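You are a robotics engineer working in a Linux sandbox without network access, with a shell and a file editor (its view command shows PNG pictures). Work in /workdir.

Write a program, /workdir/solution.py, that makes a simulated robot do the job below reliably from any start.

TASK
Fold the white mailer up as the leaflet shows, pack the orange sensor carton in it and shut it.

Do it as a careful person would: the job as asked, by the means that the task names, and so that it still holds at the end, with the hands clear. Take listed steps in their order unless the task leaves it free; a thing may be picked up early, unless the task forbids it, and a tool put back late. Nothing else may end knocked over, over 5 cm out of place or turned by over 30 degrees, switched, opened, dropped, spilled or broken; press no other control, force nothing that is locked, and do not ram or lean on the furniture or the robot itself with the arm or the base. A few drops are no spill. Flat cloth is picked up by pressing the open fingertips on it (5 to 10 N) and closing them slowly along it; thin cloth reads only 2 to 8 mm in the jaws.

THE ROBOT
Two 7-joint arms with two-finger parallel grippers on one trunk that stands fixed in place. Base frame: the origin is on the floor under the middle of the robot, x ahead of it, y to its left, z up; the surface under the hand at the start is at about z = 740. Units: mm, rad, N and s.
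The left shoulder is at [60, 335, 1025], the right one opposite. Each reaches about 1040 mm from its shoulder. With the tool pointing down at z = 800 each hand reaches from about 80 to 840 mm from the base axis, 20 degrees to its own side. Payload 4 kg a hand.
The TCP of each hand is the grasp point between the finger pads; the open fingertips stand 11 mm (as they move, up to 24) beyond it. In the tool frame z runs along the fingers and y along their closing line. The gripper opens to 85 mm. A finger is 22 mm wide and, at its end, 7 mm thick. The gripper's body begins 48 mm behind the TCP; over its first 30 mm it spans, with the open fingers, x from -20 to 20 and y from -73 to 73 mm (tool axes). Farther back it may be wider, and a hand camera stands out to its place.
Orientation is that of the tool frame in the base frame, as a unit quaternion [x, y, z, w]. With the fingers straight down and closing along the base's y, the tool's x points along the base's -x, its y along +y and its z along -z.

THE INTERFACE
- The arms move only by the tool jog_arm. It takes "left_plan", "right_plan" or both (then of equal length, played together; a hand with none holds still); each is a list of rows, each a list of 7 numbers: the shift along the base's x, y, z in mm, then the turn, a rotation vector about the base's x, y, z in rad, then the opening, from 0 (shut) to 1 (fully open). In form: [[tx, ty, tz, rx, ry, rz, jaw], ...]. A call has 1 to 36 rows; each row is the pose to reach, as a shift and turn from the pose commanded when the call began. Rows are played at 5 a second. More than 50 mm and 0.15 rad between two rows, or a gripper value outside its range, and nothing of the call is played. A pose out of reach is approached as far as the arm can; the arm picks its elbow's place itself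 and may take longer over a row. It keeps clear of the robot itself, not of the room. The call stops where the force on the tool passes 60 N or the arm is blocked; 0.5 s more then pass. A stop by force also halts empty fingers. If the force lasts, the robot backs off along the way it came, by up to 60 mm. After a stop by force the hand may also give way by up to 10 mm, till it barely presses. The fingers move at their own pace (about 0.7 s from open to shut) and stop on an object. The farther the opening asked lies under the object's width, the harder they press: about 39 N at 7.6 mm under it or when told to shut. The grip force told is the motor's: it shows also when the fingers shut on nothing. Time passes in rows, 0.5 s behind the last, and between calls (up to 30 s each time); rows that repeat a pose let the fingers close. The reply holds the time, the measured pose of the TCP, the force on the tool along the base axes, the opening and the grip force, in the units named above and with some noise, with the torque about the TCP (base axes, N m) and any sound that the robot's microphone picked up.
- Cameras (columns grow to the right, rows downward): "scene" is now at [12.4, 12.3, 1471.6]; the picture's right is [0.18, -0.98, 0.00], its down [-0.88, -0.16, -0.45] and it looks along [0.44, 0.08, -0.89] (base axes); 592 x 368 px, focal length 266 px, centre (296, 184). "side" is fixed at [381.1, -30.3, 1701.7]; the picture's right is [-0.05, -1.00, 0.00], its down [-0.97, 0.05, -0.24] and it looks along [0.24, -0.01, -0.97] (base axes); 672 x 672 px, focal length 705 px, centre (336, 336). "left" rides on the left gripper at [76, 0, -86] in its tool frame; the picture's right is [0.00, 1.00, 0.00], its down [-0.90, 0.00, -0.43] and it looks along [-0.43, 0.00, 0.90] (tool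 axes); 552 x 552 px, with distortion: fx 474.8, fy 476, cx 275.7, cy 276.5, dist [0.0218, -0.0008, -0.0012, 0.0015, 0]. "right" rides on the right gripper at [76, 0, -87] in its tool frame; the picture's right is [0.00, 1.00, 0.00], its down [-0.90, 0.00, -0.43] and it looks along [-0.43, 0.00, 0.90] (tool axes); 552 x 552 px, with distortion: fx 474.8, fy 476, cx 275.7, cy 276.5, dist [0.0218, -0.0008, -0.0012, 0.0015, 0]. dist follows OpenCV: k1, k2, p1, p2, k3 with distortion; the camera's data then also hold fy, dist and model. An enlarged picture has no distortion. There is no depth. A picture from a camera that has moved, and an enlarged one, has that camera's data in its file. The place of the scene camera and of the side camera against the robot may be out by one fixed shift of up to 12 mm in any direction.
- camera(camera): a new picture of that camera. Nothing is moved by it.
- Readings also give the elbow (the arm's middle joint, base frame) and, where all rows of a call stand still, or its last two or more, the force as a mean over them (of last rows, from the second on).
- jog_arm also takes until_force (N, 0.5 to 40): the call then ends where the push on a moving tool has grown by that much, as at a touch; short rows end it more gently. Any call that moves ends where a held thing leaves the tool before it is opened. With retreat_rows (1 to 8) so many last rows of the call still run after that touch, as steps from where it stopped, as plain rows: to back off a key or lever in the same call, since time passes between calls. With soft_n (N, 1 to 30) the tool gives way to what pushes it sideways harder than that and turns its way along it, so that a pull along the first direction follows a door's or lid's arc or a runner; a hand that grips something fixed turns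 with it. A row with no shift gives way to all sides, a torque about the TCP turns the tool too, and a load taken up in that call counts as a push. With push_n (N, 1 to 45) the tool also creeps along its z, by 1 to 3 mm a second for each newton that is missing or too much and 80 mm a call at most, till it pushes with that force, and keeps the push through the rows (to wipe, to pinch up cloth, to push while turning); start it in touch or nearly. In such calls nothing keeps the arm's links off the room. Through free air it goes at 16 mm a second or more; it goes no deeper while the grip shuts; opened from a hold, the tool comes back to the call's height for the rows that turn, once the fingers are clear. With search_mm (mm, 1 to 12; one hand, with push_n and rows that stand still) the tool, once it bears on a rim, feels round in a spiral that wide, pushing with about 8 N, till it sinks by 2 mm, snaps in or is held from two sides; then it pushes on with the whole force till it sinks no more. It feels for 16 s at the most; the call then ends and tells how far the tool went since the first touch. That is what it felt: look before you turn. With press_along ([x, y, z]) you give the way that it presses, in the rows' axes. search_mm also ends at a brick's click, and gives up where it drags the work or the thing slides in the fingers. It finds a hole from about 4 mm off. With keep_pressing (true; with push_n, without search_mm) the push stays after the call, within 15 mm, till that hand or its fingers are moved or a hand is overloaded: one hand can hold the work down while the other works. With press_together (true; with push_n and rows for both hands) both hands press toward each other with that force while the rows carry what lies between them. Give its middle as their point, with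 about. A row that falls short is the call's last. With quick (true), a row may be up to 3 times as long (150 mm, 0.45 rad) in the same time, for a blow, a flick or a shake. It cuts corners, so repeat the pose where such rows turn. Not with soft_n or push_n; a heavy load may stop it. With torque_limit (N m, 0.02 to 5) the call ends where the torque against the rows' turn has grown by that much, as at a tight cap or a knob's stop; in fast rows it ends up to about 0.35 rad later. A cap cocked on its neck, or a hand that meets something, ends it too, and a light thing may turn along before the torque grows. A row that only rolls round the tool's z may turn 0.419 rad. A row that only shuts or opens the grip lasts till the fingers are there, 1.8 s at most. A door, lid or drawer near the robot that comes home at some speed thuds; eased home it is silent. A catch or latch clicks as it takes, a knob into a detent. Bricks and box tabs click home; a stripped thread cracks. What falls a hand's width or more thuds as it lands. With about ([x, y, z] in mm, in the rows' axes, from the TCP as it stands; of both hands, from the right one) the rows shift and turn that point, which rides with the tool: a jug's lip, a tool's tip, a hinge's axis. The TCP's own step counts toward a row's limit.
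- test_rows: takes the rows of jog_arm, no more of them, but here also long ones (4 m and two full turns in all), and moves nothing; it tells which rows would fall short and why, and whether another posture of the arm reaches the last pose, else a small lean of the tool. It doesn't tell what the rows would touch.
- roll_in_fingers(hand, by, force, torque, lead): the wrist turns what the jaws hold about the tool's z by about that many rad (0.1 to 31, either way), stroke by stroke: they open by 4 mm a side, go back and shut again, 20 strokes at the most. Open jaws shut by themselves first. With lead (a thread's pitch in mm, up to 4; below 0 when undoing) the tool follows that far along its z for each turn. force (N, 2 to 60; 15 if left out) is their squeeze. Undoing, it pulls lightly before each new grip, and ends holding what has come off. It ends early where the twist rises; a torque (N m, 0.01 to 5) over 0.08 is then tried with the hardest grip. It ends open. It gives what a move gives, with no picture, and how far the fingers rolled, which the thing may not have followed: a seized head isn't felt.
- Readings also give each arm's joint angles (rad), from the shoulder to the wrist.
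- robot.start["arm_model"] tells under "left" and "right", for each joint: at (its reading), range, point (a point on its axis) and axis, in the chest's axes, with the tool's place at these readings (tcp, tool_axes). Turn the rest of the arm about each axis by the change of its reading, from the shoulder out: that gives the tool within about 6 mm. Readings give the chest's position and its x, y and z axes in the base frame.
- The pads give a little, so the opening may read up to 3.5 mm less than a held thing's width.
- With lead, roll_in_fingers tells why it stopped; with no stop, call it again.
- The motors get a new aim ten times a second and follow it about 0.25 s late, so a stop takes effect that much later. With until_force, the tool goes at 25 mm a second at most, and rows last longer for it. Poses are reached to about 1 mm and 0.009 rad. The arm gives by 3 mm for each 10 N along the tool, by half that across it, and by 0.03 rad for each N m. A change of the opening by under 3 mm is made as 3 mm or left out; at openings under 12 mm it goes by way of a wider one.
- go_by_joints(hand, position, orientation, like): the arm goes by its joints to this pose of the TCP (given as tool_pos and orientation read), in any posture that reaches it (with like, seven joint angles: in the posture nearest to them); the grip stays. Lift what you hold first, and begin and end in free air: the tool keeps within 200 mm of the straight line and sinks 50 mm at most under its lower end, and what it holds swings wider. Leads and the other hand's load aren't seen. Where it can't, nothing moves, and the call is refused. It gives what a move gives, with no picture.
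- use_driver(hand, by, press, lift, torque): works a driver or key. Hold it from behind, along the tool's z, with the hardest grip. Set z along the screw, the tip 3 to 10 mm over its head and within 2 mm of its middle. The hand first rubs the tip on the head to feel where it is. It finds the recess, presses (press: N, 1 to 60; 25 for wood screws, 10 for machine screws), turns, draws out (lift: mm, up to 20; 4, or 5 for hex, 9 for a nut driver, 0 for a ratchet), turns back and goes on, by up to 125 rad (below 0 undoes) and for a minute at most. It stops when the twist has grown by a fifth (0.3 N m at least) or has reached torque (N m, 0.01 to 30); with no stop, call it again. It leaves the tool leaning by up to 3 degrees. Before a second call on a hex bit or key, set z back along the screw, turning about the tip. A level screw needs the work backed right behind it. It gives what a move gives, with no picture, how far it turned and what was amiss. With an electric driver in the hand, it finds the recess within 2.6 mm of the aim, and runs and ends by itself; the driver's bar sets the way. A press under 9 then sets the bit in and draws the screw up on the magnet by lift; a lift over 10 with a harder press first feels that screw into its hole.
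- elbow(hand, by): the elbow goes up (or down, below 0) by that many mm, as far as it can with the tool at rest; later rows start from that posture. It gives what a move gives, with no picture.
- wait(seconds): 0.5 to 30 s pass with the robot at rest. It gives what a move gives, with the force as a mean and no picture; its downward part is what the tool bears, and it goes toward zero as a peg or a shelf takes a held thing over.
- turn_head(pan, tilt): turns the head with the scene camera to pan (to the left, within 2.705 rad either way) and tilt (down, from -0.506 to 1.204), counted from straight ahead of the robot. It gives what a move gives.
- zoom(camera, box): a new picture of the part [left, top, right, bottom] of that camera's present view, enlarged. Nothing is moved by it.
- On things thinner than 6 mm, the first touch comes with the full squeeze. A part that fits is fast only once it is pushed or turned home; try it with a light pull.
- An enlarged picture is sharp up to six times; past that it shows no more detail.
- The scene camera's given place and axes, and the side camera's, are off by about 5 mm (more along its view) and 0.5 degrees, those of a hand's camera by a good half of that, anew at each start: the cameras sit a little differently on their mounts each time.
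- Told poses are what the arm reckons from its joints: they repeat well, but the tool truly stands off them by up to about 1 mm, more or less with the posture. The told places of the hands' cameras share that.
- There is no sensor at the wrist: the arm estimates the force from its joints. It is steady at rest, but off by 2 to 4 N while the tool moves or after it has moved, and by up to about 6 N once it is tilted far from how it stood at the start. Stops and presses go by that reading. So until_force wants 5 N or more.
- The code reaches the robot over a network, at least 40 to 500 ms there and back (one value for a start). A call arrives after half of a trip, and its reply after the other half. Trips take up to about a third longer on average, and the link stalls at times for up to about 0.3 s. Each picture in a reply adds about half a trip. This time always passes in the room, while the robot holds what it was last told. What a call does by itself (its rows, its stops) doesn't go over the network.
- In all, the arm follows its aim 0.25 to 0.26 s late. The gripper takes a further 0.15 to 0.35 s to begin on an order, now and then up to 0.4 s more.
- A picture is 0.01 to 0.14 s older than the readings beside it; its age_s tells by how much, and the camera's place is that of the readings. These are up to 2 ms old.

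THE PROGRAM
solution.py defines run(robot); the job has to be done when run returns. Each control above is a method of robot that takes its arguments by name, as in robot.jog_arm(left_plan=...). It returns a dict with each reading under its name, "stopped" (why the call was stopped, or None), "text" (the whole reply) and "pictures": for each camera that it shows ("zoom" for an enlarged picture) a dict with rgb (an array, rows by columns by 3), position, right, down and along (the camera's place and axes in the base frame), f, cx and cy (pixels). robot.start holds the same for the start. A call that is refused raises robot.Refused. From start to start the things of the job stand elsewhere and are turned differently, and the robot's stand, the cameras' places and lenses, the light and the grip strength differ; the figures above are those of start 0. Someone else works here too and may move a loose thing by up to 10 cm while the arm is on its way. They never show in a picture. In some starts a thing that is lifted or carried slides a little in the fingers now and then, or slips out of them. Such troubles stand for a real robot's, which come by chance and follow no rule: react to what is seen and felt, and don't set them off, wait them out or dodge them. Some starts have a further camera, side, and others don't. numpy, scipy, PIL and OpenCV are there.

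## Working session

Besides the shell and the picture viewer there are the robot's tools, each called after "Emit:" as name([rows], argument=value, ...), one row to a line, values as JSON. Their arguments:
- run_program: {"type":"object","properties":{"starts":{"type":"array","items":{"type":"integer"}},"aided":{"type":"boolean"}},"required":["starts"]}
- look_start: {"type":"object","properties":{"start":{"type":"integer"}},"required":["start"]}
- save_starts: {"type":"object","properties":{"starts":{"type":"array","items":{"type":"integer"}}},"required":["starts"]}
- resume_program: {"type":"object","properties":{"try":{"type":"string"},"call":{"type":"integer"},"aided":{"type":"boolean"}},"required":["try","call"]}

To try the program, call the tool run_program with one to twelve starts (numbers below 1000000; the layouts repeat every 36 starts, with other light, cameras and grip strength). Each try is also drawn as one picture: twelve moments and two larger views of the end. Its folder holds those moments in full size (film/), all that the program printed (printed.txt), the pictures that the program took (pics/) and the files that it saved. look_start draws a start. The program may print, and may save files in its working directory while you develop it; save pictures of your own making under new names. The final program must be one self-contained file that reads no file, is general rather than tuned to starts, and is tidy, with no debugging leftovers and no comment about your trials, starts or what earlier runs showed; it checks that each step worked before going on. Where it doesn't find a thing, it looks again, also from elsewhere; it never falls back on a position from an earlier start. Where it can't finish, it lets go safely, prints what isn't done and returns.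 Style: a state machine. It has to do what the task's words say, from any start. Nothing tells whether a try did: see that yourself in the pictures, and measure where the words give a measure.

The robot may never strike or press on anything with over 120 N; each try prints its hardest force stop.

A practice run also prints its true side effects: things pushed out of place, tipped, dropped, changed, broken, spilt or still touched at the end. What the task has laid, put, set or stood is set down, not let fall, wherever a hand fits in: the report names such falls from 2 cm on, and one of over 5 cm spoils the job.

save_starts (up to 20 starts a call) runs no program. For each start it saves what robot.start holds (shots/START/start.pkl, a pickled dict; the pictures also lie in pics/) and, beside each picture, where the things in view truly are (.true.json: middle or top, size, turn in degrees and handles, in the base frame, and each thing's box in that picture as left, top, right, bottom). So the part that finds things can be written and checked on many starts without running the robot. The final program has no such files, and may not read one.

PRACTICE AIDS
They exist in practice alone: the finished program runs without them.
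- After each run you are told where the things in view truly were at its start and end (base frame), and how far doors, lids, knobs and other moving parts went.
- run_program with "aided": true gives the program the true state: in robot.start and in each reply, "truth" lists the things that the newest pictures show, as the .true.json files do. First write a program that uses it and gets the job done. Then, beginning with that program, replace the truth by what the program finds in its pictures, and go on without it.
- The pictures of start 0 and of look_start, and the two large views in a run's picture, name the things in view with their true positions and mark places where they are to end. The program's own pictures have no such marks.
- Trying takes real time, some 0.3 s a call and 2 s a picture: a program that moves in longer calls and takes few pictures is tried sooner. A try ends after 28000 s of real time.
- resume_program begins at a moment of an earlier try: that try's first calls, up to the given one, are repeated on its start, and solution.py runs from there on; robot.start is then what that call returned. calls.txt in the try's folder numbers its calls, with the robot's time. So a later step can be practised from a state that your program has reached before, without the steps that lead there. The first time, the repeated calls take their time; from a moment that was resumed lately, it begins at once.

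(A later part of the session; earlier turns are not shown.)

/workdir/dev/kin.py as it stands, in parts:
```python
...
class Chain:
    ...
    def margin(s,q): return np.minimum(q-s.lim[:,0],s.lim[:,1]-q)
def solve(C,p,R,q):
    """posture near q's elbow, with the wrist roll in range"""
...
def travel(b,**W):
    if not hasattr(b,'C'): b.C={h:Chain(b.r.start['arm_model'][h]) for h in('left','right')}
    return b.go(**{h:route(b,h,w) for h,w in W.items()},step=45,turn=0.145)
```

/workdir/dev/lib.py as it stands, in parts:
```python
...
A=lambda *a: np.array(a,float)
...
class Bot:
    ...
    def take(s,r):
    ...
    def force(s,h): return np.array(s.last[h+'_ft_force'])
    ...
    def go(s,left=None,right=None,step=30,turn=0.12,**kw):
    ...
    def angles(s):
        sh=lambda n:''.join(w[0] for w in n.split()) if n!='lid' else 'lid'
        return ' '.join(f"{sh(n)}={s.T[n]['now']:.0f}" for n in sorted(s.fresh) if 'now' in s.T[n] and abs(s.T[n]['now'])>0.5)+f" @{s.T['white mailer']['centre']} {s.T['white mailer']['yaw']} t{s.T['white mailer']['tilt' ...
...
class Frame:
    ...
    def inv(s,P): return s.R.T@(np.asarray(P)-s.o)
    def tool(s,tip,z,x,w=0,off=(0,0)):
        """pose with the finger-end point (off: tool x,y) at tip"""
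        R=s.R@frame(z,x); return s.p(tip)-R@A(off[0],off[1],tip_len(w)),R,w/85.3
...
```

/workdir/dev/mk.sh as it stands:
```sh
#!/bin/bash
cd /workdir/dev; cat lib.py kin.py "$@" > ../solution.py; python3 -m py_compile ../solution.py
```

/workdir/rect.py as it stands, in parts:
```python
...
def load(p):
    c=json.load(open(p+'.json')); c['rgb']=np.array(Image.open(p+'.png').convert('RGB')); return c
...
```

View /workdir/start0/pics/000_scene.png

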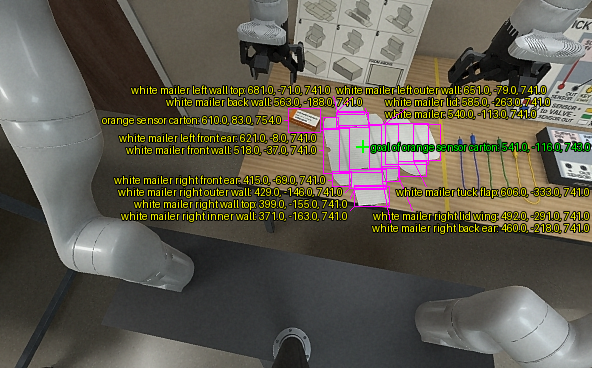

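View /workdir/pics/lay0.png

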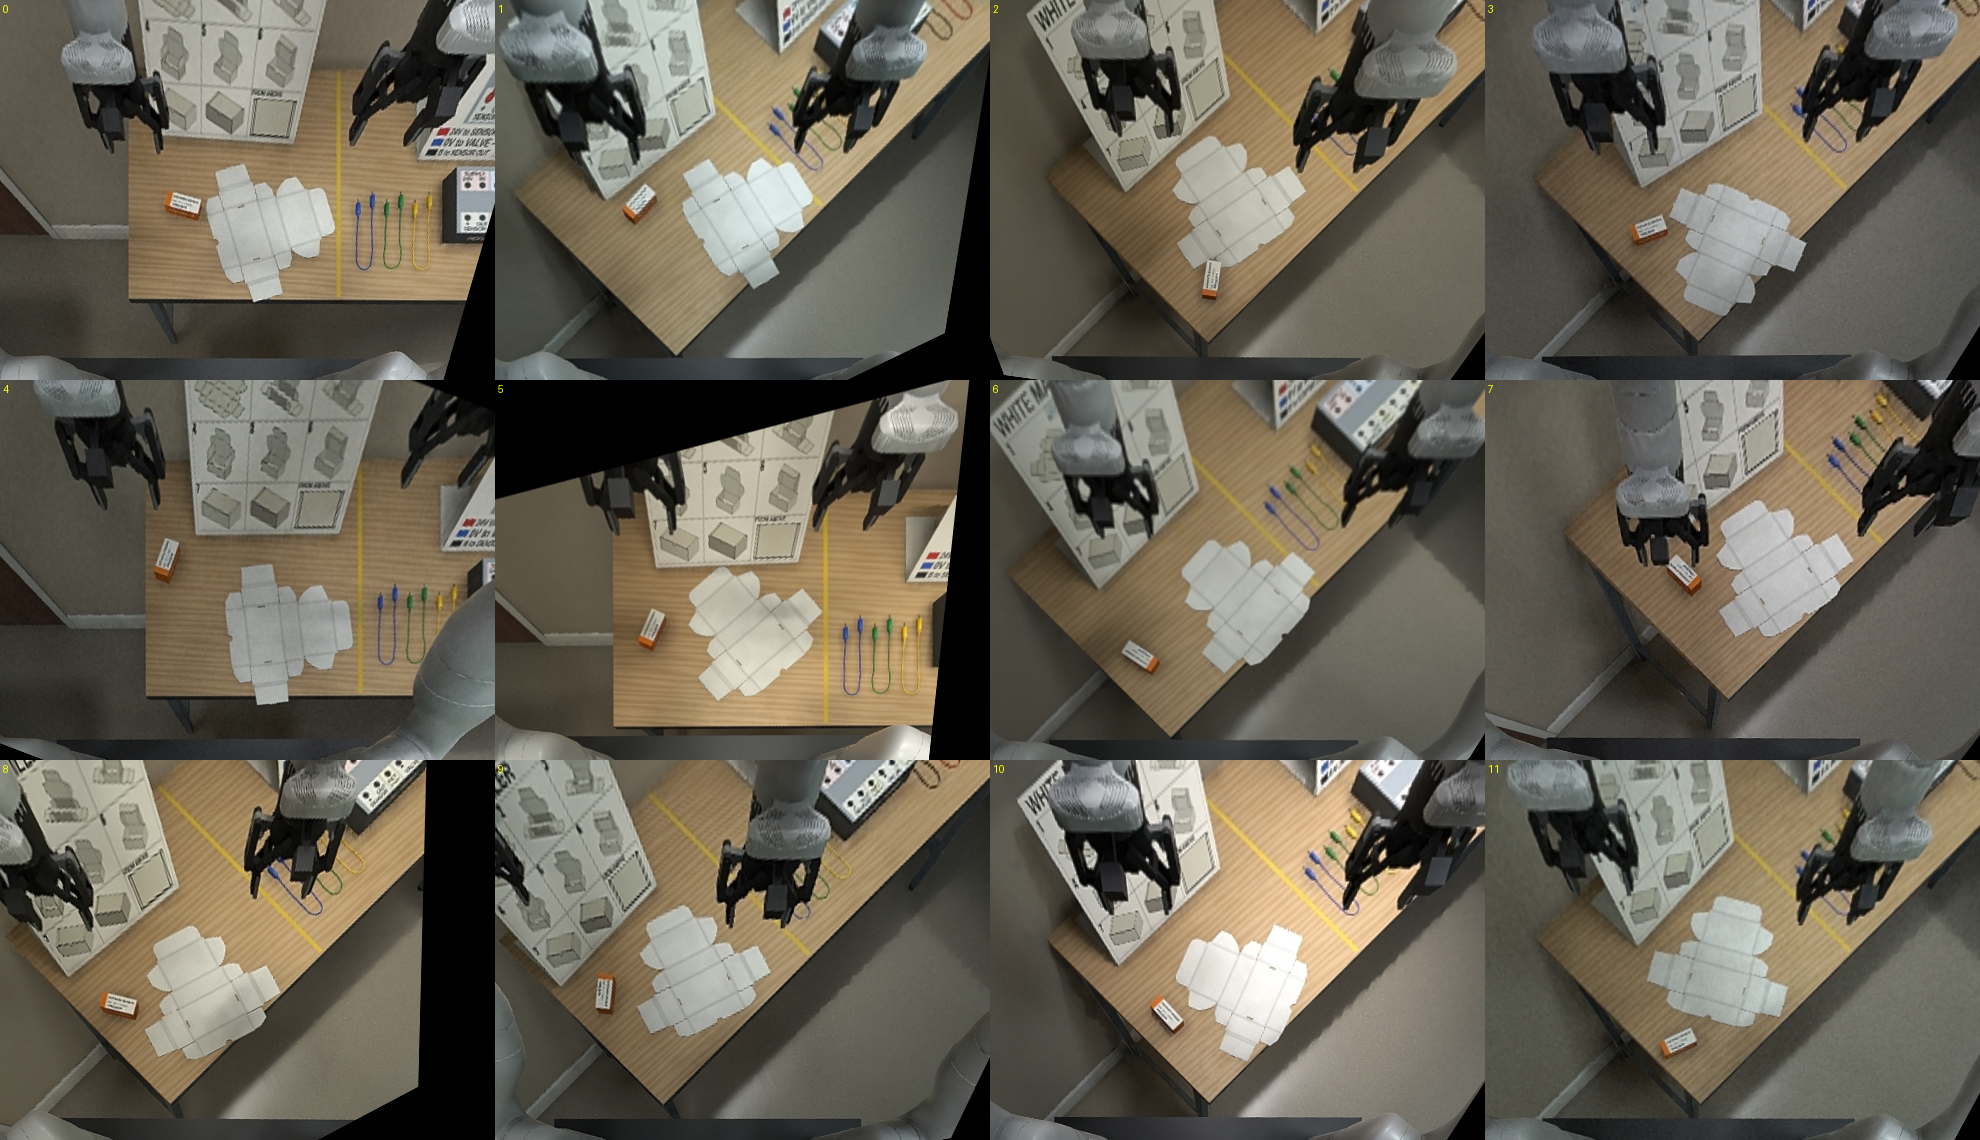

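```bash
cd /workdir && cat dev/e1.py dev/e2.py dev/e3.py; cat summ.py; python3 summ.py; ls pics; python3 -c "
import json
t=json.load(open('shots/16/pics/000_scene.true.json'))
for x in (t if isinstance(t,list) else t['things']): print(x)
"
```

```text
def run(robot):
    b=Bot(robot); M=Frame(540,-113,rad(-163.3))
    zl=A(0,0,-1)
    L=lambda y,z:M.tool((0,y,z),zl,(0,-1,0),30,(-11,0))
    R0=lambda z:M.tool((0,-28,z),A(0,-0.57,-0.82),(0,1,0),60,(11,0))
    travel(b,left=L(-112,150),right=R0(150))
    b.go(left=[L(-112,8)],right=[R0(14)])
    b.go(left=[L(-112,0)],right=[R0(-5)],step=3)
    print(b.err('left'),b.err('right'),b.force('left'),b.force('right'))
    z0=0
    b.go(left=[L(-99,z0)],step=3)
    print(b.err('left')[0],M.R.T@b.force('left'),b.angles())
    Rr=47.5
    b.look('scene',M.p(0,-50,30),170)
    for a in(10,20,30,40,50):
        b.go(left=[L(-51.5-Rr*np.cos(rad(k)),z0+Rr*np.sin(rad(k))) for k in(a-5,a)],step=3); print(a,b.err('left')[0],M.R.T@b.force('left'),b.angles())
    b.look('scene',M.p(0,-50,30),170)
    b.go(left=[L(-125,z0+30)],step=5); print('rel',b.angles())
    b.look('scene',M.p(0,-50,30),170)
    b.take(robot.wait(seconds=5)); print('wait',b.angles())
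def run(robot):
    b=Bot(robot); M=Frame(544,-116.4,rad(-163.7))
    b.cmd['right']=M.tool((0,35,-3),A(0,-0.64,-0.77),(0,1,0),60,(11,0))[:2]
    L=lambda y,z:M.tool((0,y,z),A(0,0,-1),(0,-1,0),30,(11,0))
    b.go(left=[L(-110,70),L(-50,70),L(-50,42)],step=15)
    for a in(60,45,30,15):
        pts=[L(-51.5-42*np.cos(rad(k))+1.5*np.sin(rad(k)),1.5+42*np.sin(rad(k))+1.5*np.cos(rad(k))) for k in np.linspace(85,a,5)]
        b.go(left=pts,step=10); b.take(robot.wait(seconds=2)); print(a,M.R.T@b.force('left'),b.angles())
        b.go(left=pts[::-1],step=10); print('  rel',b.angles())
    b.go(left=[L(-50,150),L(-250,200)],right=[M.tool((0,35,30),A(0,-0.64,-0.77),(0,1,0),60,(11,0))])
    H=lambda z,a=0,dx=0:M.tool((dx,10,z),A(0,0,-1),(np.sin(a),np.cos(a),0),80)
    b.go(right=[H(20),H(0)],step=10); print(b.force('right'),b.angles())
    b.go(right=[H(0,0,-30)],step=5); print(b.force('right'),b.angles())
    b.go(right=[H(0,0.5,-30)],step=5,turn=0.05); print(b.force('right'),b.last['right_ft_torque'],b.angles())
import pickle
def run(robot):
    b=Bot(robot); out=[]
    P=A(520,-40,1050)
    Lw=(A(500,350,1050),b.cmd['left'][1],1)
    for x,js in(((0,0,1),(1,0.45,0)),((1,0,0),(0,))):
        R=frame((0,1,0),x)
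        travel(b,right=(P,R,js[0]),left=Lw)
        for j in js:
            b.go(right=[(P,R,j)]*5)
            k=b.look('side',P-A(0,90,0),140); out.append((k,b.meas('right'),b.last['right_gripper_width']))
    pickle.dump(out,open('hand.pkl','wb'))
import json,pickle,numpy as np
for s in range(36):
    T={}
    import glob
    for f in glob.glob(f'shots/{s}/pics/*.true.json'):
        for t in json.load(open(f))['things']: T[t['name']]=t
    st=pickle.load(open(f'shots/{s}/start.pkl','rb'))
    m=T.get('white mailer');c=T.get('orange sensor carton')
    print(s,m['centre'],m['size'],m['yaw'],'|',c['centre'],c['size'],c['yaw'],'|',T['white mailer inside']['size'], list(st['pictures']), st['head pan, tilt'], [n for n in T if 'mailer' not in n and 'orange' not in n])
0 [540.0, -113.0, 741.0] [176.0, 103.0, 3.0] -163.0 | [610.0, 83.0, 754.0] [100.0, 42.0, 28.0] -105.0 | [132.0, 76.0] ['scene', 'right', 'left', 'side'] [0.178, 1.107] []
1 [568.0, -67.0, 741.0] [176.0, 103.0, 3.0] -149.0 | [616.0, 205.0, 754.0] [100.0, 42.0, 28.0] -42.0 | [132.0, 76.0] ['scene', 'right', 'left', 'side'] [0.447, 1.028] []
2 [578.0, -102.0, 741.0] [176.0, 103.0, 3.0] -55.0 | [385.0, -15.0, 754.0] [100.0, 42.0, 28.0] -9.0 | [132.0, 76.0] ['scene', 'right', 'left', 'side'] [-0.138, 1.007] []
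3 [536.0, -125.0, 741.0] [176.0, 103.0, 3.0] 66.0 | [526.0, 137.0, 754.0] [100.0, 42.0, 28.0] -70.0 | [132.0, 76.0] ['scene', 'right', 'left', 'side'] [0.014, 0.972] []
4 [471.0, -152.0, 741.0] [176.0, 103.0, 3.0] -173.0 | [677.0, 131.0, 754.0] [100.0, 42.0, 28.0] -20.0 | [132.0, 76.0] ['scene', 'right', 'left', 'side'] [-0.365, 1.107] ['blue plug', 'blue patch lead', 'green plug']
5 [431.0, -139.0, 741.0] [176.0, 103.0, 3.0] -50.0 | [469.0, 178.0, 754.0] [100.0, 42.0, 28.0] -24.0 | [132.0, 76.0] ['scene', 'right', 'left', 'side'] [0.258, 1.201] ['blue plug']
6 [543.0, -163.0, 741.0] [176.0, 103.0, 3.0] -42.0 | [400.0, 185.0, 754.0] [100.0, 42.0, 28.0] 56.0 | [132.0, 76.0] ['scene', 'right', 'left', 'side'] [-0.009, 1.021] []
7 [606.0, -241.0, 741.0] [176.0, 103.0, 3.0] -57.0 | [625.0, 54.0, 754.0] [100.0, 42.0, 28.0] 46.0 | [132.0, 76.0] ['scene', 'right', 'left', 'side'] [-0.047, 0.937] []
8 [480.0, 12.0, 741.0] [176.0, 103.0, 3.0] -62.0 | [485.0, 282.0, 754.0] [100.0, 42.0, 28.0] -104.0 | [132.0, 76.0] ['scene', 'right', 'left', 'side'] [0.487, 1.059] []
9 [552.0, 11.0, 741.0] [176.0, 103.0, 3.0] -63.0 | [529.0, 302.0, 754.0] [100.0, 42.0, 28.0] 174.0 | [132.0, 76.0] ['scene', 'right', 'left', 'side'] [0.182, 0.969] []
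10 [534.0, -160.0, 741.0] [176.0, 103.0, 3.0] -24.0 | [461.0, 119.0, 754.0] [100.0, 42.0, 28.0] -137.0 | [132.0, 76.0] ['scene', 'right', 'left', 'side'] [-0.031, 0.976] []
11 [560.0, -55.0, 741.0] [176.0, 103.0, 3.0] -105.0 | [377.0, 59.0, 754.0] [100.0, 42.0, 28.0] -65.0 | [132.0, 76.0] ['scene', 'right', 'left', 'side'] [0.084, 1.012] []
12 [592.0, -158.0, 741.0] [176.0, 103.0, 3.0] -141.0 | [528.0, 74.0, 754.0] [100.0, 42.0, 28.0] -70.0 | [132.0, 76.0] ['scene', 'right', 'left', 'side'] [0.239, 1.089] []
13 [565.0, -44.0, 741.0] [176.0, 103.0, 3.0] -85.0 | [431.0, 167.0, 754.0] [100.0, 42.0, 28.0] 120.0 | [132.0, 76.0] ['scene', 'right', 'left', 'side'] [0.204, 1.012] []
14 [671.0, -85.0, 741.0] [176.0, 103.0, 3.0] 142.0 | [450.0, 100.0, 754.0] [100.0, 42.0, 28.0] 28.0 | [132.0, 76.0] ['scene', 'right', 'left', 'side'] [-0.389, 1.004] []
15 [620.0, -192.0, 741.0] [176.0, 103.0, 3.0] -19.0 | [551.0, 68.0, 754.0] [100.0, 42.0, 28.0] 37.0 | [132.0, 76.0] ['scene', 'right', 'left', 'side'] [0.272, 0.817] []
16 [364.0, -143.0, 741.0] [176.0, 103.0, 3.0] -99.0 | [562.0, 128.0, 754.0] [100.0, 42.0, 28.0] -123.0 | [132.0, 76.0] ['scene', 'right', 'left', 'side'] [-0.094, 1.045] ['blue plug', 'green plug', 'blue patch lead']
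17 [426.0, -110.0, 741.0] [176.0, 103.0, 3.0] -66.0 | [473.0, 145.0, 754.0] [100.0, 42.0, 28.0] 81.0 | [132.0, 76.0] ['scene', 'right', 'left', 'side'] [-0.211, 1.058] ['blue plug']
18 [586.0, -159.0, 741.0] [176.0, 103.0, 3.0] 43.0 | [481.0, 122.0, 754.0] [100.0, 42.0, 28.0] 68.0 | [132.0, 76.0] ['scene', 'right', 'left', 'side'] [0.021, 0.963] []
19 [436.0, -41.0, 741.0] [176.0, 103.0, 3.0] -53.0 | [426.0, 220.0, 754.0] [100.0, 42.0, 28.0] 154.0 | [132.0, 76.0] ['scene', 'right', 'left', 'side'] [-0.047, 1.171] []
20 [480.0, -85.0, 741.0] [176.0, 103.0, 3.0] 169.0 | [577.0, 75.0, 754.0] [100.0, 42.0, 28.0] -162.0 | [132.0, 76.0] ['scene', 'right', 'left', 'side'] [-0.054, 0.986] []
21 [607.0, -163.0, 741.0] [176.0, 103.0, 3.0] -79.0 | [477.0, 64.0, 754.0] [100.0, 42.0, 28.0] -38.0 | [132.0, 76.0] ['scene', 'right', 'left', 'side'] [-0.246, 0.97] []
22 [395.0, -95.0, 741.0] [176.0, 103.0, 3.0] -116.0 | [579.0, 60.0, 754.0] [100.0, 42.0, 28.0] -59.0 | [132.0, 76.0] ['scene', 'right', 'left', 'side'] [-0.239, 1.079] []
23 [392.0, -133.0, 741.0] [176.0, 103.0, 3.0] -73.0 | [514.0, 99.0, 754.0] [100.0, 42.0, 28.0] 1.0 | [132.0, 76.0] ['scene', 'right', 'left', 'side'] [-0.531, 1.084] []
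24 [539.0, 4.0, 741.0] [176.0, 103.0, 3.0] 66.0 | [444.0, 228.0, 754.0] [100.0, 42.0, 28.0] 163.0 | [132.0, 76.0] ['scene', 'right', 'left', 'side'] [0.243, 0.988] []
25 [635.0, -168.0, 741.0] [176.0, 103.0, 3.0] -59.0 | [518.0, 163.0, 754.0] [100.0, 42.0, 28.0] 124.0 | [132.0, 76.0] ['scene', 'right', 'left', 'side'] [-0.337, 1.054] []
26 [590.0, -76.0, 741.0] [176.0, 103.0, 3.0] -143.0 | [374.0, 71.0, 754.0] [100.0, 42.0, 28.0] 21.0 | [132.0, 76.0] ['scene', 'right', 'left', 'side'] [-0.187, 1.047] []
27 [484.0, -140.0, 741.0] [176.0, 103.0, 3.0] 35.0 | [580.0, 130.0, 754.0] [100.0, 42.0, 28.0] -137.0 | [132.0, 76.0] ['scene', 'right', 'left', 'side'] [-0.208, 1.011] ['blue plug', 'blue patch lead', 'green plug']
28 [541.0, -94.0, 741.0] [176.0, 103.0, 3.0] -95.0 | [611.0, 171.0, 754.0] [100.0, 42.0, 28.0] -140.0 | [132.0, 76.0] ['scene', 'right', 'left', 'side'] [0.084, 0.97] []
29 [521.0, -5.0, 741.0] [176.0, 103.0, 3.0] 165.0 | [542.0, 365.0, 754.0] [100.0, 42.0, 28.0] -87.0 | [132.0, 76.0] ['scene', 'right', 'left', 'side'] [0.178, 0.984] []
30 [552.0, -113.0, 741.0] [176.0, 103.0, 3.0] -141.0 | [562.0, 132.0, 754.0] [100.0, 42.0, 28.0] 100.0 | [132.0, 76.0] ['scene', 'right', 'left', 'side'] [-0.129, 0.962] []
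31 [527.0, -160.0, 741.0] [176.0, 103.0, 3.0] -50.0 | [573.0, 131.0, 754.0] [100.0, 42.0, 28.0] -37.0 | [132.0, 76.0] ['scene', 'right', 'left', 'side'] [0.012, 0.979] []
32 [545.0, -122.0, 741.0] [176.0, 103.0, 3.0] -172.0 | [549.0, 165.0, 754.0] [100.0, 42.0, 28.0] 142.0 | [132.0, 76.0] ['scene', 'right', 'left', 'side'] [-0.162, 0.976] []
33 [359.0, -180.0, 742.0] [176.0, 103.0, 3.0] -129.0 | [536.0, 152.0, 754.0] [100.0, 42.0, 28.0] 41.0 | [132.0, 76.0] ['scene', 'right', 'left', 'side'] [-0.124, 1.068] ['blue plug', 'green plug', 'yellow plug']
34 [623.0, -94.0, 741.0] [176.0, 103.0, 3.0] -73.0 | [499.0, 172.0, 754.0] [100.0, 42.0, 28.0] -77.0 | [132.0, 76.0] ['scene', 'right', 'left', 'side'] [0.387, 1.058] []
35 [423.0, -141.0, 741.0] [176.0, 103.0, 3.0] -10.0 | [630.0, 122.0, 754.0] [100.0, 42.0, 28.0] 179.0 | [132.0, 76.0] ['scene', 'right', 'left', 'side'] [-0.141, 1.019] ['blue plug', 'blue patch lead']
lay0.png
lay1.png
lay2.png
leaf.png
m.png
rect.png
sides.png
{'name': 'white mailer', 'centre': [364.0, -143.0, 741.0], 'size': [176.0, 103.0, 3.0], 'yaw': -99.0, 'tilt': 0, 'foot_top_z': [740.0, 743.0], 'box': [299, 184, 360, 219]}
{'name': 'orange sensor carton', 'centre': [562.0, 128.0, 754.0], 'size': [100.0, 42.0, 28.0], 'yaw': -123.0, 'tilt': 0, 'foot_top_z': [740.0, 768.0], 'box': [220, 141, 255, 166]}
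{'name': 'white mailer inside', 'top': [368.0, -144.0, 743.0], 'size': [132.0, 76.0], 'yaw': -99.0}
{'name': 'white mailer right lid wing', 'centre': [503.0, -264.0, 741.0], 'handles': [[511.0, -284.0, 741.0]], 'moves': 'turns', 'axis': [-0.99, 0.16, 0.0], 'pivot': [505.0, -244.0, 741.0], 'now': 0.0, 'shut_open': [90.0, 0.0], 'box': [352, 149, 367, 172]}
{'name': 'blue plug', 'centre': [514.0, -440.0, 746.0], 'size': [12.0, 12.0, 57.0], 'yaw': -90.0, 'tilt': 90, 'foot_top_z': [740.0, 752.0], 'box': [407, 145, 414, 159]}
{'name': 'blue plug', 'centre': [538.0, -483.0, 746.0], 'size': [12.0, 12.0, 57.0], 'yaw': -90.0, 'tilt': 90, 'foot_top_z': [740.0, 752.0], 'box': [418, 139, 424, 152]}
{'name': 'white mailer tuck flap', 'centre': [591.0, -181.0, 741.0], 'handles': [[607.0, -183.0, 741.0]], 'moves': 'turns', 'axis': [-0.16, -0.99, 0.0], 'pivot': [568.0, -177.0, 741.0], 'now': -0.0, 'shut_open': [90.0, 0.0], 'box': [308, 134, 351, 147]}
{'name': 'white mailer right back ear', 'centre': [423.0, -262.0, 741.0], 'handles': [[417.0, -278.0, 741.0]], 'moves': 'turns', 'axis': [-0.99, 0.16, 0.0], 'pivot': [429.0, -240.0, 741.0], 'now': 0.0, 'shut_open': [90.0, 0.0], 'box': [356, 173, 372, 188]}
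{'name': 'white mailer lid', 'centre': [519.0, -169.0, 741.0], 'moves': 'turns', 'axis': [-0.16, -0.99, 0.0], 'pivot': [469.0, -161.0, 741.0], 'now': -0.0, 'shut_open': [90.0, 0.0], 'box': [305, 145, 353, 172]}
{'name': 'green plug', 'centre': [514.0, -526.0, 746.0], 'size': [12.0, 12.0, 57.0], 'yaw': -90.0, 'tilt': 90, 'foot_top_z': [740.0, 752.0], 'box': [432, 143, 440, 157]}
{'name': 'blue patch lead', 'centre': [412.0, -463.0, 742.0], 'corners': [[338.0, -448.0, 742.0], [340.0, -477.0, 742.0], [511.0, -483.0, 746.0], [487.0, -440.0, 746.0]], 'top_z': 746.0, 'box': [413, 152, 441, 201]}
{'name': 'mailer leaflet', 'centre': [821.0, -196.0, 873.0], 'size': [420.0, 193.0, 265.0], 'yaw': -90.0, 'tilt': 0, 'foot_top_z': [740.0, 1005.0], 'box': [260, 11, 394, 116]}
{'name': 'white mailer back wall', 'centre': [443.0, -156.0, 741.0], 'moves': 'turns', 'axis': [-0.16, -0.99, 0.0], 'pivot': [415.0, -152.0, 741.0], 'now': -0.0, 'shut_open': [90.0, 0.0], 'box': [302, 170, 357, 188]}
{'name': 'green plug', 'centre': [538.0, -569.0, 746.0], 'size': [12.0, 12.0, 57.0], 'yaw': -90.0, 'tilt': 90, 'foot_top_z': [740.0, 752.0], 'box': [442, 137, 449, 150]}
{'name': 'white mailer right wall top', 'centre': [340.0, -288.0, 741.0], 'moves': 'turns', 'axis': [-0.99, 0.16, 0.0], 'pivot': [341.0, -285.0, 741.0], 'now': -0.0, 'shut_open': [90.0, 0.0], 'box': [376, 189, 381, 219]}
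{'name': 'white mailer right inner wall', 'centre': [335.0, -318.0, 741.0], 'handles': [[332.0, -337.0, 741.0]], 'moves': 'turns', 'axis': [-0.99, 0.16, 0.0], 'pivot': [340.0, -291.0, 741.0], 'now': -0.0, 'shut_open': [90.0, 0.0], 'box': [378, 189, 400, 219]}
```

View /workdir/pics/leaf.png

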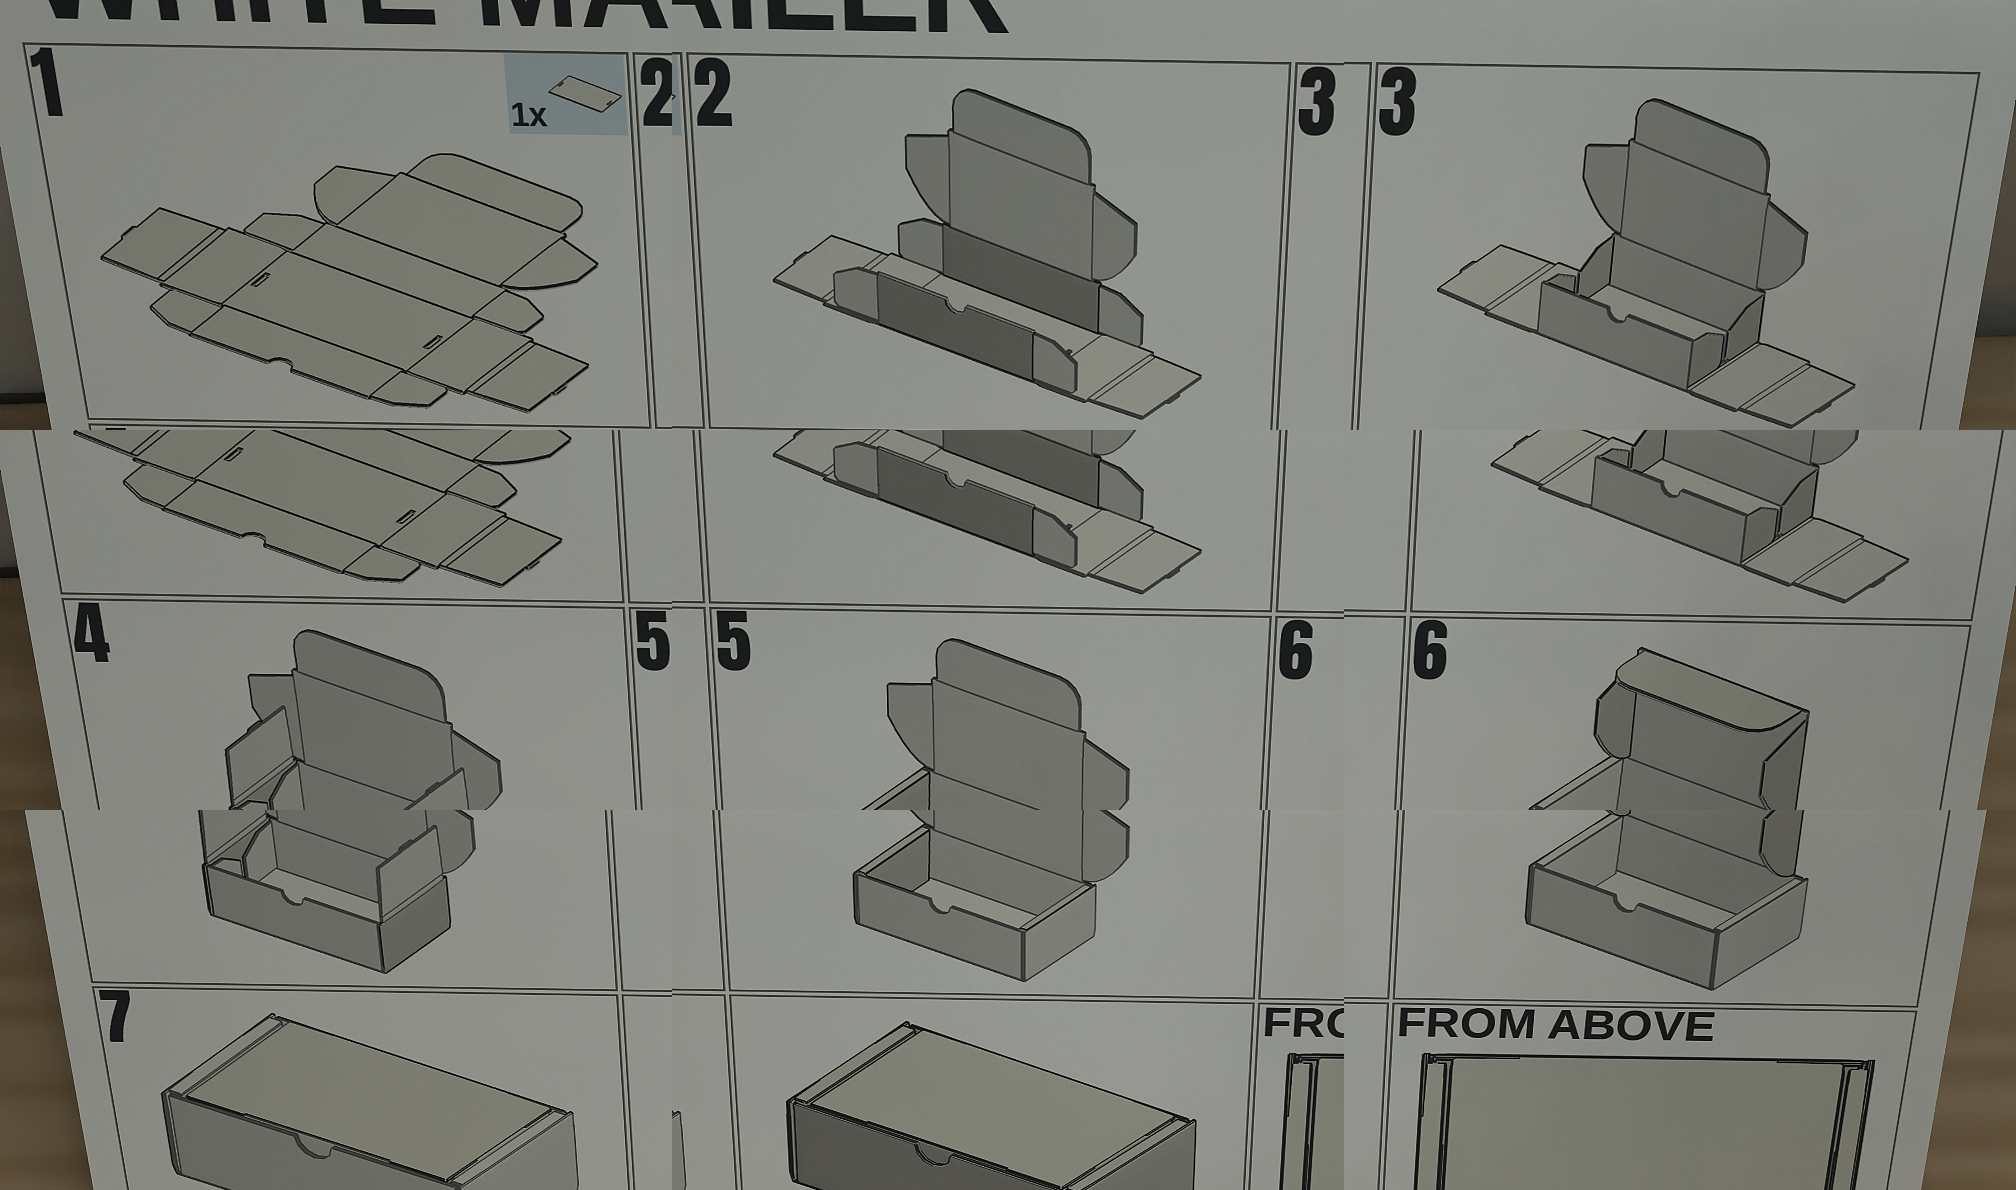

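View /workdir/pics/rect.png

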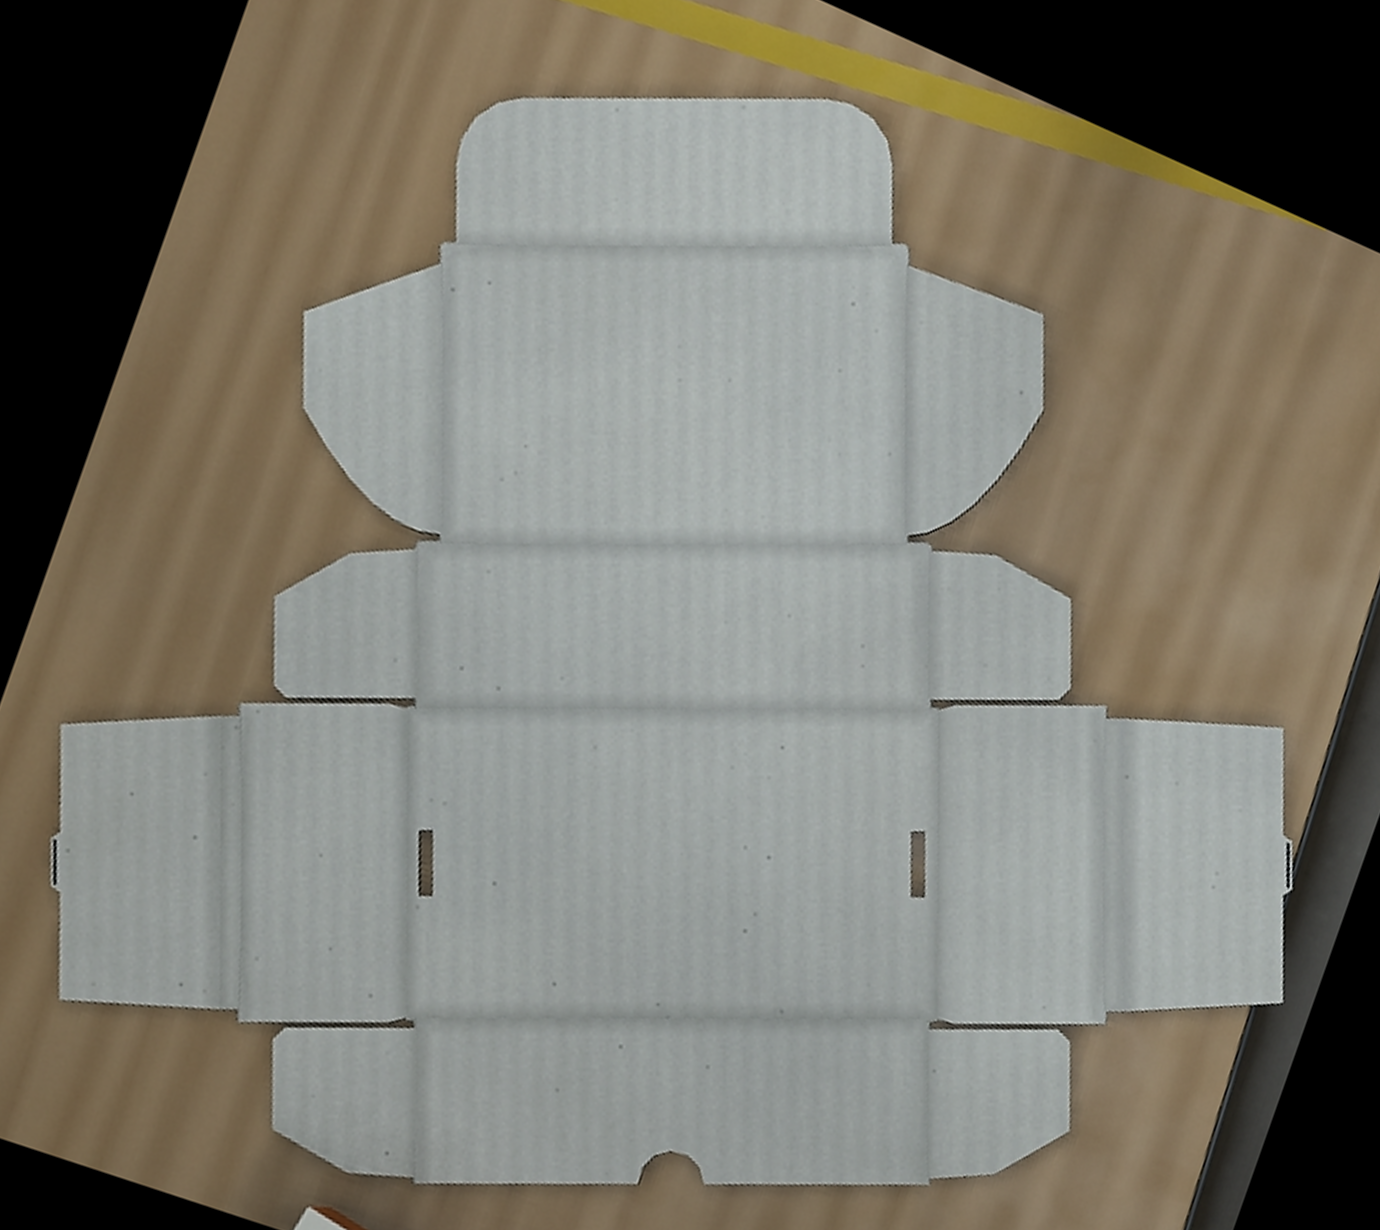

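```bash
cd /workdir && cat > t3.py <<'E'
import pickle
exec(open('dev/lib.py').read()); exec(open('dev/kin.py').read())
st=pickle.load(open('shots/0/start.pkl','rb'))
C={h:Chain(st['arm_model'][h]) for h in('left','right')}
np.set_printoptions(precision=2)
print(C['left'].lim.T); print(C['right'].lim.T)
for X,Y in((420,-60),(500,-60),(560,0)):
  M=Frame(X,Y,rad(-90)); print('box',X,Y)
  for h,s in(('left',-1),('right',1)):
    q=np.array(st[h+'_joint angles'])
    for name,tip,z,x in [
      ('vert cam robot',(s*85,0,25),(0,0,-1),(0,-1,0)),
      ('vert cam robot far',(s*230,0,0),(0,0,-1),(0,-1,0)),
      ('vert cam robot mid',(0,-100,0),(0,0,-1),(0,-1,0)),
      ('vert cam robot lid',(0,260,0),(0,0,-1),(0,-1,0)),
      ('vert cam out',(0,-100,0),(0,0,-1),(s,0,0)),
      ('b45 cam robot',(s*20,0,0),(-s,0,-1),(0,-1,0)),
      ('b45 cam robot far',(s*180,0,20),(-s,0,-1),(0,-1,0)),
      ('b60 cam robot',(s*20,0,0),(-s*.5,0,-.87),(0,-1,0)),
      ('b45 cam lid',(s*20,0,0),(-s,0,-1),(0,1,0)),
      ('b25 cam up',(s*110,55,25),(-s*.9,0,-.42),(0,0,1)),
      ('b25 cam up f',(s*110,-55,25),(-s*.9,0,-.42),(0,0,1)),
      ('b0 cam up',(s*100,60,110),(-s,0,0),(0,0,1)),
      ]:
      p,R,_=M.tool(tip,z,x); r=solve(C[h],p,R,q)
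      print(f'  {h:5s} {name:20s}', None if r is None else (r,C[h].margin(r).min().round(2)))
E
python3 t3.py
```

```text
[[-3.05 -2.2  -3.05  0.03 -3.05 -2.04 -3.05]
 [ 3.05  2.2   3.05  2.53  3.05  2.04  3.05]]
[[-3.05 -2.2  -3.05  0.03 -3.05 -2.04 -3.05]
 [ 3.05  2.2   3.05  2.53  3.05  2.04  3.05]]
box 420 -60
  left  vert cam robot       (array([ 0.28,  0.84, -0.69,  1.73,  0.7 ,  0.83,  1.85]), np.float64(0.8))
  left  vert cam robot far   (array([-0.01,  0.77, -0.62,  2.02,  0.79,  0.61,  1.99]), np.float64(0.51))
  left  vert cam robot mid   (array([ 0.58,  0.87, -0.65,  1.76,  0.73,  0.76,  1.54]), np.float64(0.77))
  left  vert cam robot lid   (array([ 0.53,  1.47, -0.57,  0.12,  0.56,  1.57,  2.54]), np.float64(0.09))
  left  vert cam out         (array([ 0.96,  0.76, -0.03,  1.77,  0.04,  0.61, -2.58]), np.float64(0.47))
  left  b45 cam robot        (array([-0.21,  1.16, -0.85,  2.05,  0.42, -0.05,  2.57]), np.float64(0.49))
  left  b45 cam robot far    (array([-0.58,  1.02, -0.73,  2.13, -0.67,  0.29, -2.38]), np.float64(0.4))
  left  b60 cam robot        (array([ 0.06,  0.93, -0.67,  1.96,  0.43,  0.14,  2.27]), np.float64(0.57))
  left  b45 cam lid          (array([-0.22,  1.17, -0.86,  2.05,  0.02, -0.04, -0.17]), np.float64(0.48))
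  left  b25 cam up           (array([-0.68,  1.47, -0.99,  1.89, -0.25,  0.35,  2.09]), np.float64(0.64))
  left  b25 cam up f         (array([-0.82,  1.59, -1.03,  2.24,  0.84,  0.08,  1.13]), np.float64(0.3))
  left  b0 cam up            (array([-0.72,  1.59, -0.95,  1.81, -0.7 ,  0.71,  2.59]), np.float64(0.46))
  right vert cam robot       (array([-0.28,  1.24, -1.44,  1.96,  1.31,  1.33,  1.52]), np.float64(0.57))
  right vert cam robot far   (array([-0.68,  1.31, -1.45,  2.11,  1.4 ,  1.34,  1.75]), np.float64(0.42))
  right vert cam robot mid   (array([ 0.05,  1.16, -1.29,  2.07,  1.32,  1.15,  1.13]), np.float64(0.46))
  right vert cam robot lid   (array([ 0.1 ,  1.44, -1.34,  0.78,  1.31,  1.51,  2.29]), np.float64(0.54))
  right vert cam out         (array([ 0.05,  1.15, -1.28,  2.07,  1.31,  1.13,  2.71]), np.float64(0.34))
  right b45 cam robot        (array([-0.62,  1.26, -1.  ,  2.12,  0.92,  0.18,  2.33]), np.float64(0.41))
  right b45 cam robot far    (array([-1.14,  1.51, -1.36,  2.03,  0.95,  0.81,  2.58]), np.float64(0.47))
  right b60 cam robot        (array([-0.53,  1.33, -1.31,  2.1 ,  1.46,  0.7 ,  1.64]), np.float64(0.43))
  right b45 cam lid          (array([-0.59,  1.21, -0.94,  2.12,  0.58,  0.14, -0.48]), np.float64(0.41))
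  right b25 cam up           (array([-1.  ,  1.58, -1.14,  1.81,  0.3 ,  0.66,  1.7 ]), np.float64(0.62))
  right b25 cam up f         (array([-1.16,  1.55, -1.03,  2.14,  0.37,  0.47,  1.73]), np.float64(0.39))
  right b0 cam up            (array([-1.06,  1.8 , -1.23,  1.7 ,  0.04,  0.88,  1.95]), np.float64(0.4))
box 500 -60
  left  vert cam robot       (array([ 0.22,  0.95, -0.7 ,  1.49,  0.69,  0.96,  2.02]), np.float64(1.04))
  left  vert cam robot far   (array([-0.07,  0.88, -0.67,  1.76,  0.76,  0.78,  2.15]), np.float64(0.77))
  left  vert cam robot mid   (array([ 0.47,  0.95, -0.66,  1.57,  0.71,  0.87,  1.73]), np.float64(0.96))
  left  vert cam robot lid   None
  left  vert cam out         (array([ 0.83,  0.83, -0.04,  1.59,  0.04,  0.72, -2.45]), np.float64(0.6))
  left  b45 cam robot        (array([-0.26,  1.24, -0.94,  1.78,  0.42,  0.22,  2.63]), np.float64(0.42))
  left  b45 cam robot far    (array([-0.46,  1.01, -0.61,  1.87, -0.6 ,  0.51, -2.51]), np.float64(0.55))
  left  b60 cam robot        (array([-0.02,  1.04, -0.76,  1.71,  0.43,  0.37,  2.39]), np.float64(0.67))
  left  b45 cam lid          (array([-0.23,  1.2 , -0.86,  1.79,  0.01,  0.2 , -0.13]), np.float64(0.74))
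  left  b25 cam up           (array([-0.53,  1.38, -0.85,  1.61, -0.5 ,  0.6 ,  2.22]), np.float64(0.82))
  left  b25 cam up f         (array([-0.72,  1.48, -0.99,  1.99, -0.24,  0.27,  2.11]), np.float64(0.54))
  left  b0 cam up            (array([-0.6 ,  1.57, -0.93,  1.52, -0.69,  0.89,  2.45]), np.float64(0.61))
  right vert cam robot       (array([-0.28,  1.29, -1.43,  1.7 ,  1.31,  1.4 ,  1.76]), np.float64(0.64))
  right vert cam robot far   (array([-0.62,  1.34, -1.44,  1.84,  1.38,  1.38,  1.96]), np.float64(0.66))
  right vert cam robot mid   (array([-0.04,  1.25, -1.34,  1.87,  1.32,  1.27,  1.39]), np.float64(0.66))
  right vert cam robot lid   None
  right vert cam out         (array([ 0.43,  0.75, -0.36,  1.89,  0.45,  0.58, -2.65]), np.float64(0.41))
  right b45 cam robot        (array([-0.63,  1.4 , -1.16,  1.85,  0.86,  0.48,  2.45]), np.float64(0.6))
  right b45 cam robot far    (array([-1.01,  1.56, -1.42,  1.77,  0.91,  0.94,  2.65]), np.float64(0.4))
  right b60 cam robot        (array([-0.52,  1.46, -1.41,  1.83,  1.33,  0.89,  1.92]), np.float64(0.7))
  right b45 cam lid          (array([-0.59,  1.3 , -1.04,  1.85,  0.55,  0.38, -0.43]), np.float64(0.68))
  right b25 cam up           (array([-0.86,  1.6 , -1.18,  1.53,  0.26,  0.82,  1.7 ]), np.float64(0.6))
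  right b25 cam up f         (array([-1.04,  1.57, -1.11,  1.91,  0.31,  0.61,  1.71]), np.float64(0.62))
  right b0 cam up            (array([-0.9 ,  1.8 , -1.3 ,  1.43,  0.  ,  1.02,  1.92]), np.float64(0.4))
box 560 0
  left  vert cam robot       (array([ 0.09,  0.98, -0.71,  1.4 ,  0.7 ,  1.02,  2.19]), np.float64(0.86))
  left  vert cam robot far   (array([-0.14,  0.91, -0.58,  1.61,  0.63,  0.82,  2.44]), np.float64(0.61))
  left  vert cam robot mid   (array([ 0.31,  0.95, -0.67,  1.57,  0.72,  0.88,  1.9 ]), np.float64(0.96))
  left  vert cam robot lid   None
  left  vert cam out         (array([ 0.46,  0.87, -0.38,  1.58,  0.42,  0.77, -2.59]), np.float64(0.46))
  left  b45 cam robot        (array([-0.43,  1.37, -1.1 ,  1.61,  0.62,  0.49,  2.61]), np.float64(0.44))
  left  b45 cam robot far    (array([-0.47,  1.04, -0.49,  1.62, -0.52,  0.76, -2.55]), np.float64(0.51))
  left  b60 cam robot        (array([-0.18,  1.11, -0.83,  1.57,  0.43,  0.53,  2.55]), np.float64(0.5))
  left  b45 cam lid          (array([-0.33,  1.23, -0.85,  1.62, -0.  ,  0.43, -0.02]), np.float64(0.91))
  left  b25 cam up           (array([-0.53,  1.38, -0.76,  1.35, -0.46,  0.87,  2.16]), np.float64(0.82))
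  left  b25 cam up f         (array([-0.7 ,  1.35, -0.82,  1.77, -0.48,  0.61,  2.31]), np.float64(0.74))
  left  b0 cam up            (array([-0.58,  1.55, -0.86,  1.25, -0.66,  1.14,  2.31]), np.float64(0.65))
  right vert cam robot       (array([-0.1 ,  1.33, -1.39,  1.39,  1.3 ,  1.45,  1.89]), np.float64(0.6))
  right vert cam robot far   (array([-0.43,  1.36, -1.41,  1.59,  1.36,  1.41,  2.01]), np.float64(0.64))
  right vert cam robot mid   (array([ 0.08,  1.31, -1.33,  1.56,  1.3 ,  1.34,  1.56]), np.float64(0.7))
  right vert cam robot lid   None
  right vert cam out         (array([ 0.46,  0.87, -0.38,  1.58,  0.42,  0.77, -2.6 ]), np.float64(0.46))
  right b45 cam robot        (array([-0.46,  1.45, -1.21,  1.61,  0.83,  0.56,  2.45]), np.float64(0.6))
  right b45 cam robot far    (array([-0.81,  1.56, -1.42,  1.61,  0.9 ,  0.92,  2.61]), np.float64(0.44))
  right b60 cam robot        (array([-0.3 ,  1.32, -1.2 ,  1.56,  1.01,  0.75,  2.14]), np.float64(0.87))
  right b45 cam lid          (array([-0.41,  1.35, -1.06,  1.61,  0.53,  0.48, -0.46]), np.float64(0.85))
  right b25 cam up           (array([-0.67,  1.62, -1.22,  1.34,  0.24,  0.82,  1.66]), np.float64(0.58))
  right b25 cam up f         (array([-0.84,  1.59, -1.16,  1.76,  0.3 ,  0.57,  1.64]), np.float64(0.61))
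  right b0 cam up            (array([-0.7 ,  1.81, -1.36,  1.24, -0.01,  1.01,  1.9 ]), np.float64(0.38))
```

```bash
cd /workdir
cat > dev/ops.py <<'E'
DOWN=A(0,0,-1)
def box(b):
    b.take(b.r.wait(seconds=0.5)); m=b.T['white mailer']; return Frame(m['centre'][0],m['centre'][1],rad(m['yaw']))
def lean(s,beta): return A(-s*np.cos(rad(beta)),0,-np.sin(rad(beta)))
HAND={-1:'left',1:'right'}
def drag(b,M,N,pts,depth=3.):
    W=Frame(0,0,rad(-90))
    def pose(F,s,z): return W.tool(W.inv(F.p(*pts[s],z)),lean(s,90),(0,-1,0))
    both=lambda f:{HAND[s]:f(s) for s in(-1,1)}
    travel(b,**both(lambda s:pose(M,s,80)))
    b.go(**both(lambda s:[pose(M,s,12)]))
    b.go(**both(lambda s:[pose(M,s,3-depth)]),step=6); print('press',b.force('left'),b.force('right'))
    Fs=[Frame(*(M.o+(N.o-M.o)*t)[:2],M.yaw+(N.yaw-M.yaw)*t) for t in np.arange(1,13)/12]
    for k in(0,6):
        b.go(**both(lambda s:[pose(F,s,3-depth) for F in Fs[k:k+6]]),step=12); print('drag',b.force('left'),b.force('right'),b.angles(),Fs[k+5].o,deg(Fs[k+5].yaw))
    b.go(**both(lambda s:[pose(N,s,8),pose(N,s,80)]),step=20); print(b.angles())
E
cat > dev/e4.py <<'E'
def run(robot):
    b=Bot(robot); M=box(b)
    drag(b,M,Frame(470,-130,rad(-110)),{-1:(-120,-25),1:(40,170)})
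    M=box(b)
    drag(b,M,Frame(420,-120,rad(-90)),{-1:(-120,0),1:(120,0)},5)
E
dev/mk.sh ops.py e4.py
```

```text
(no output)
```

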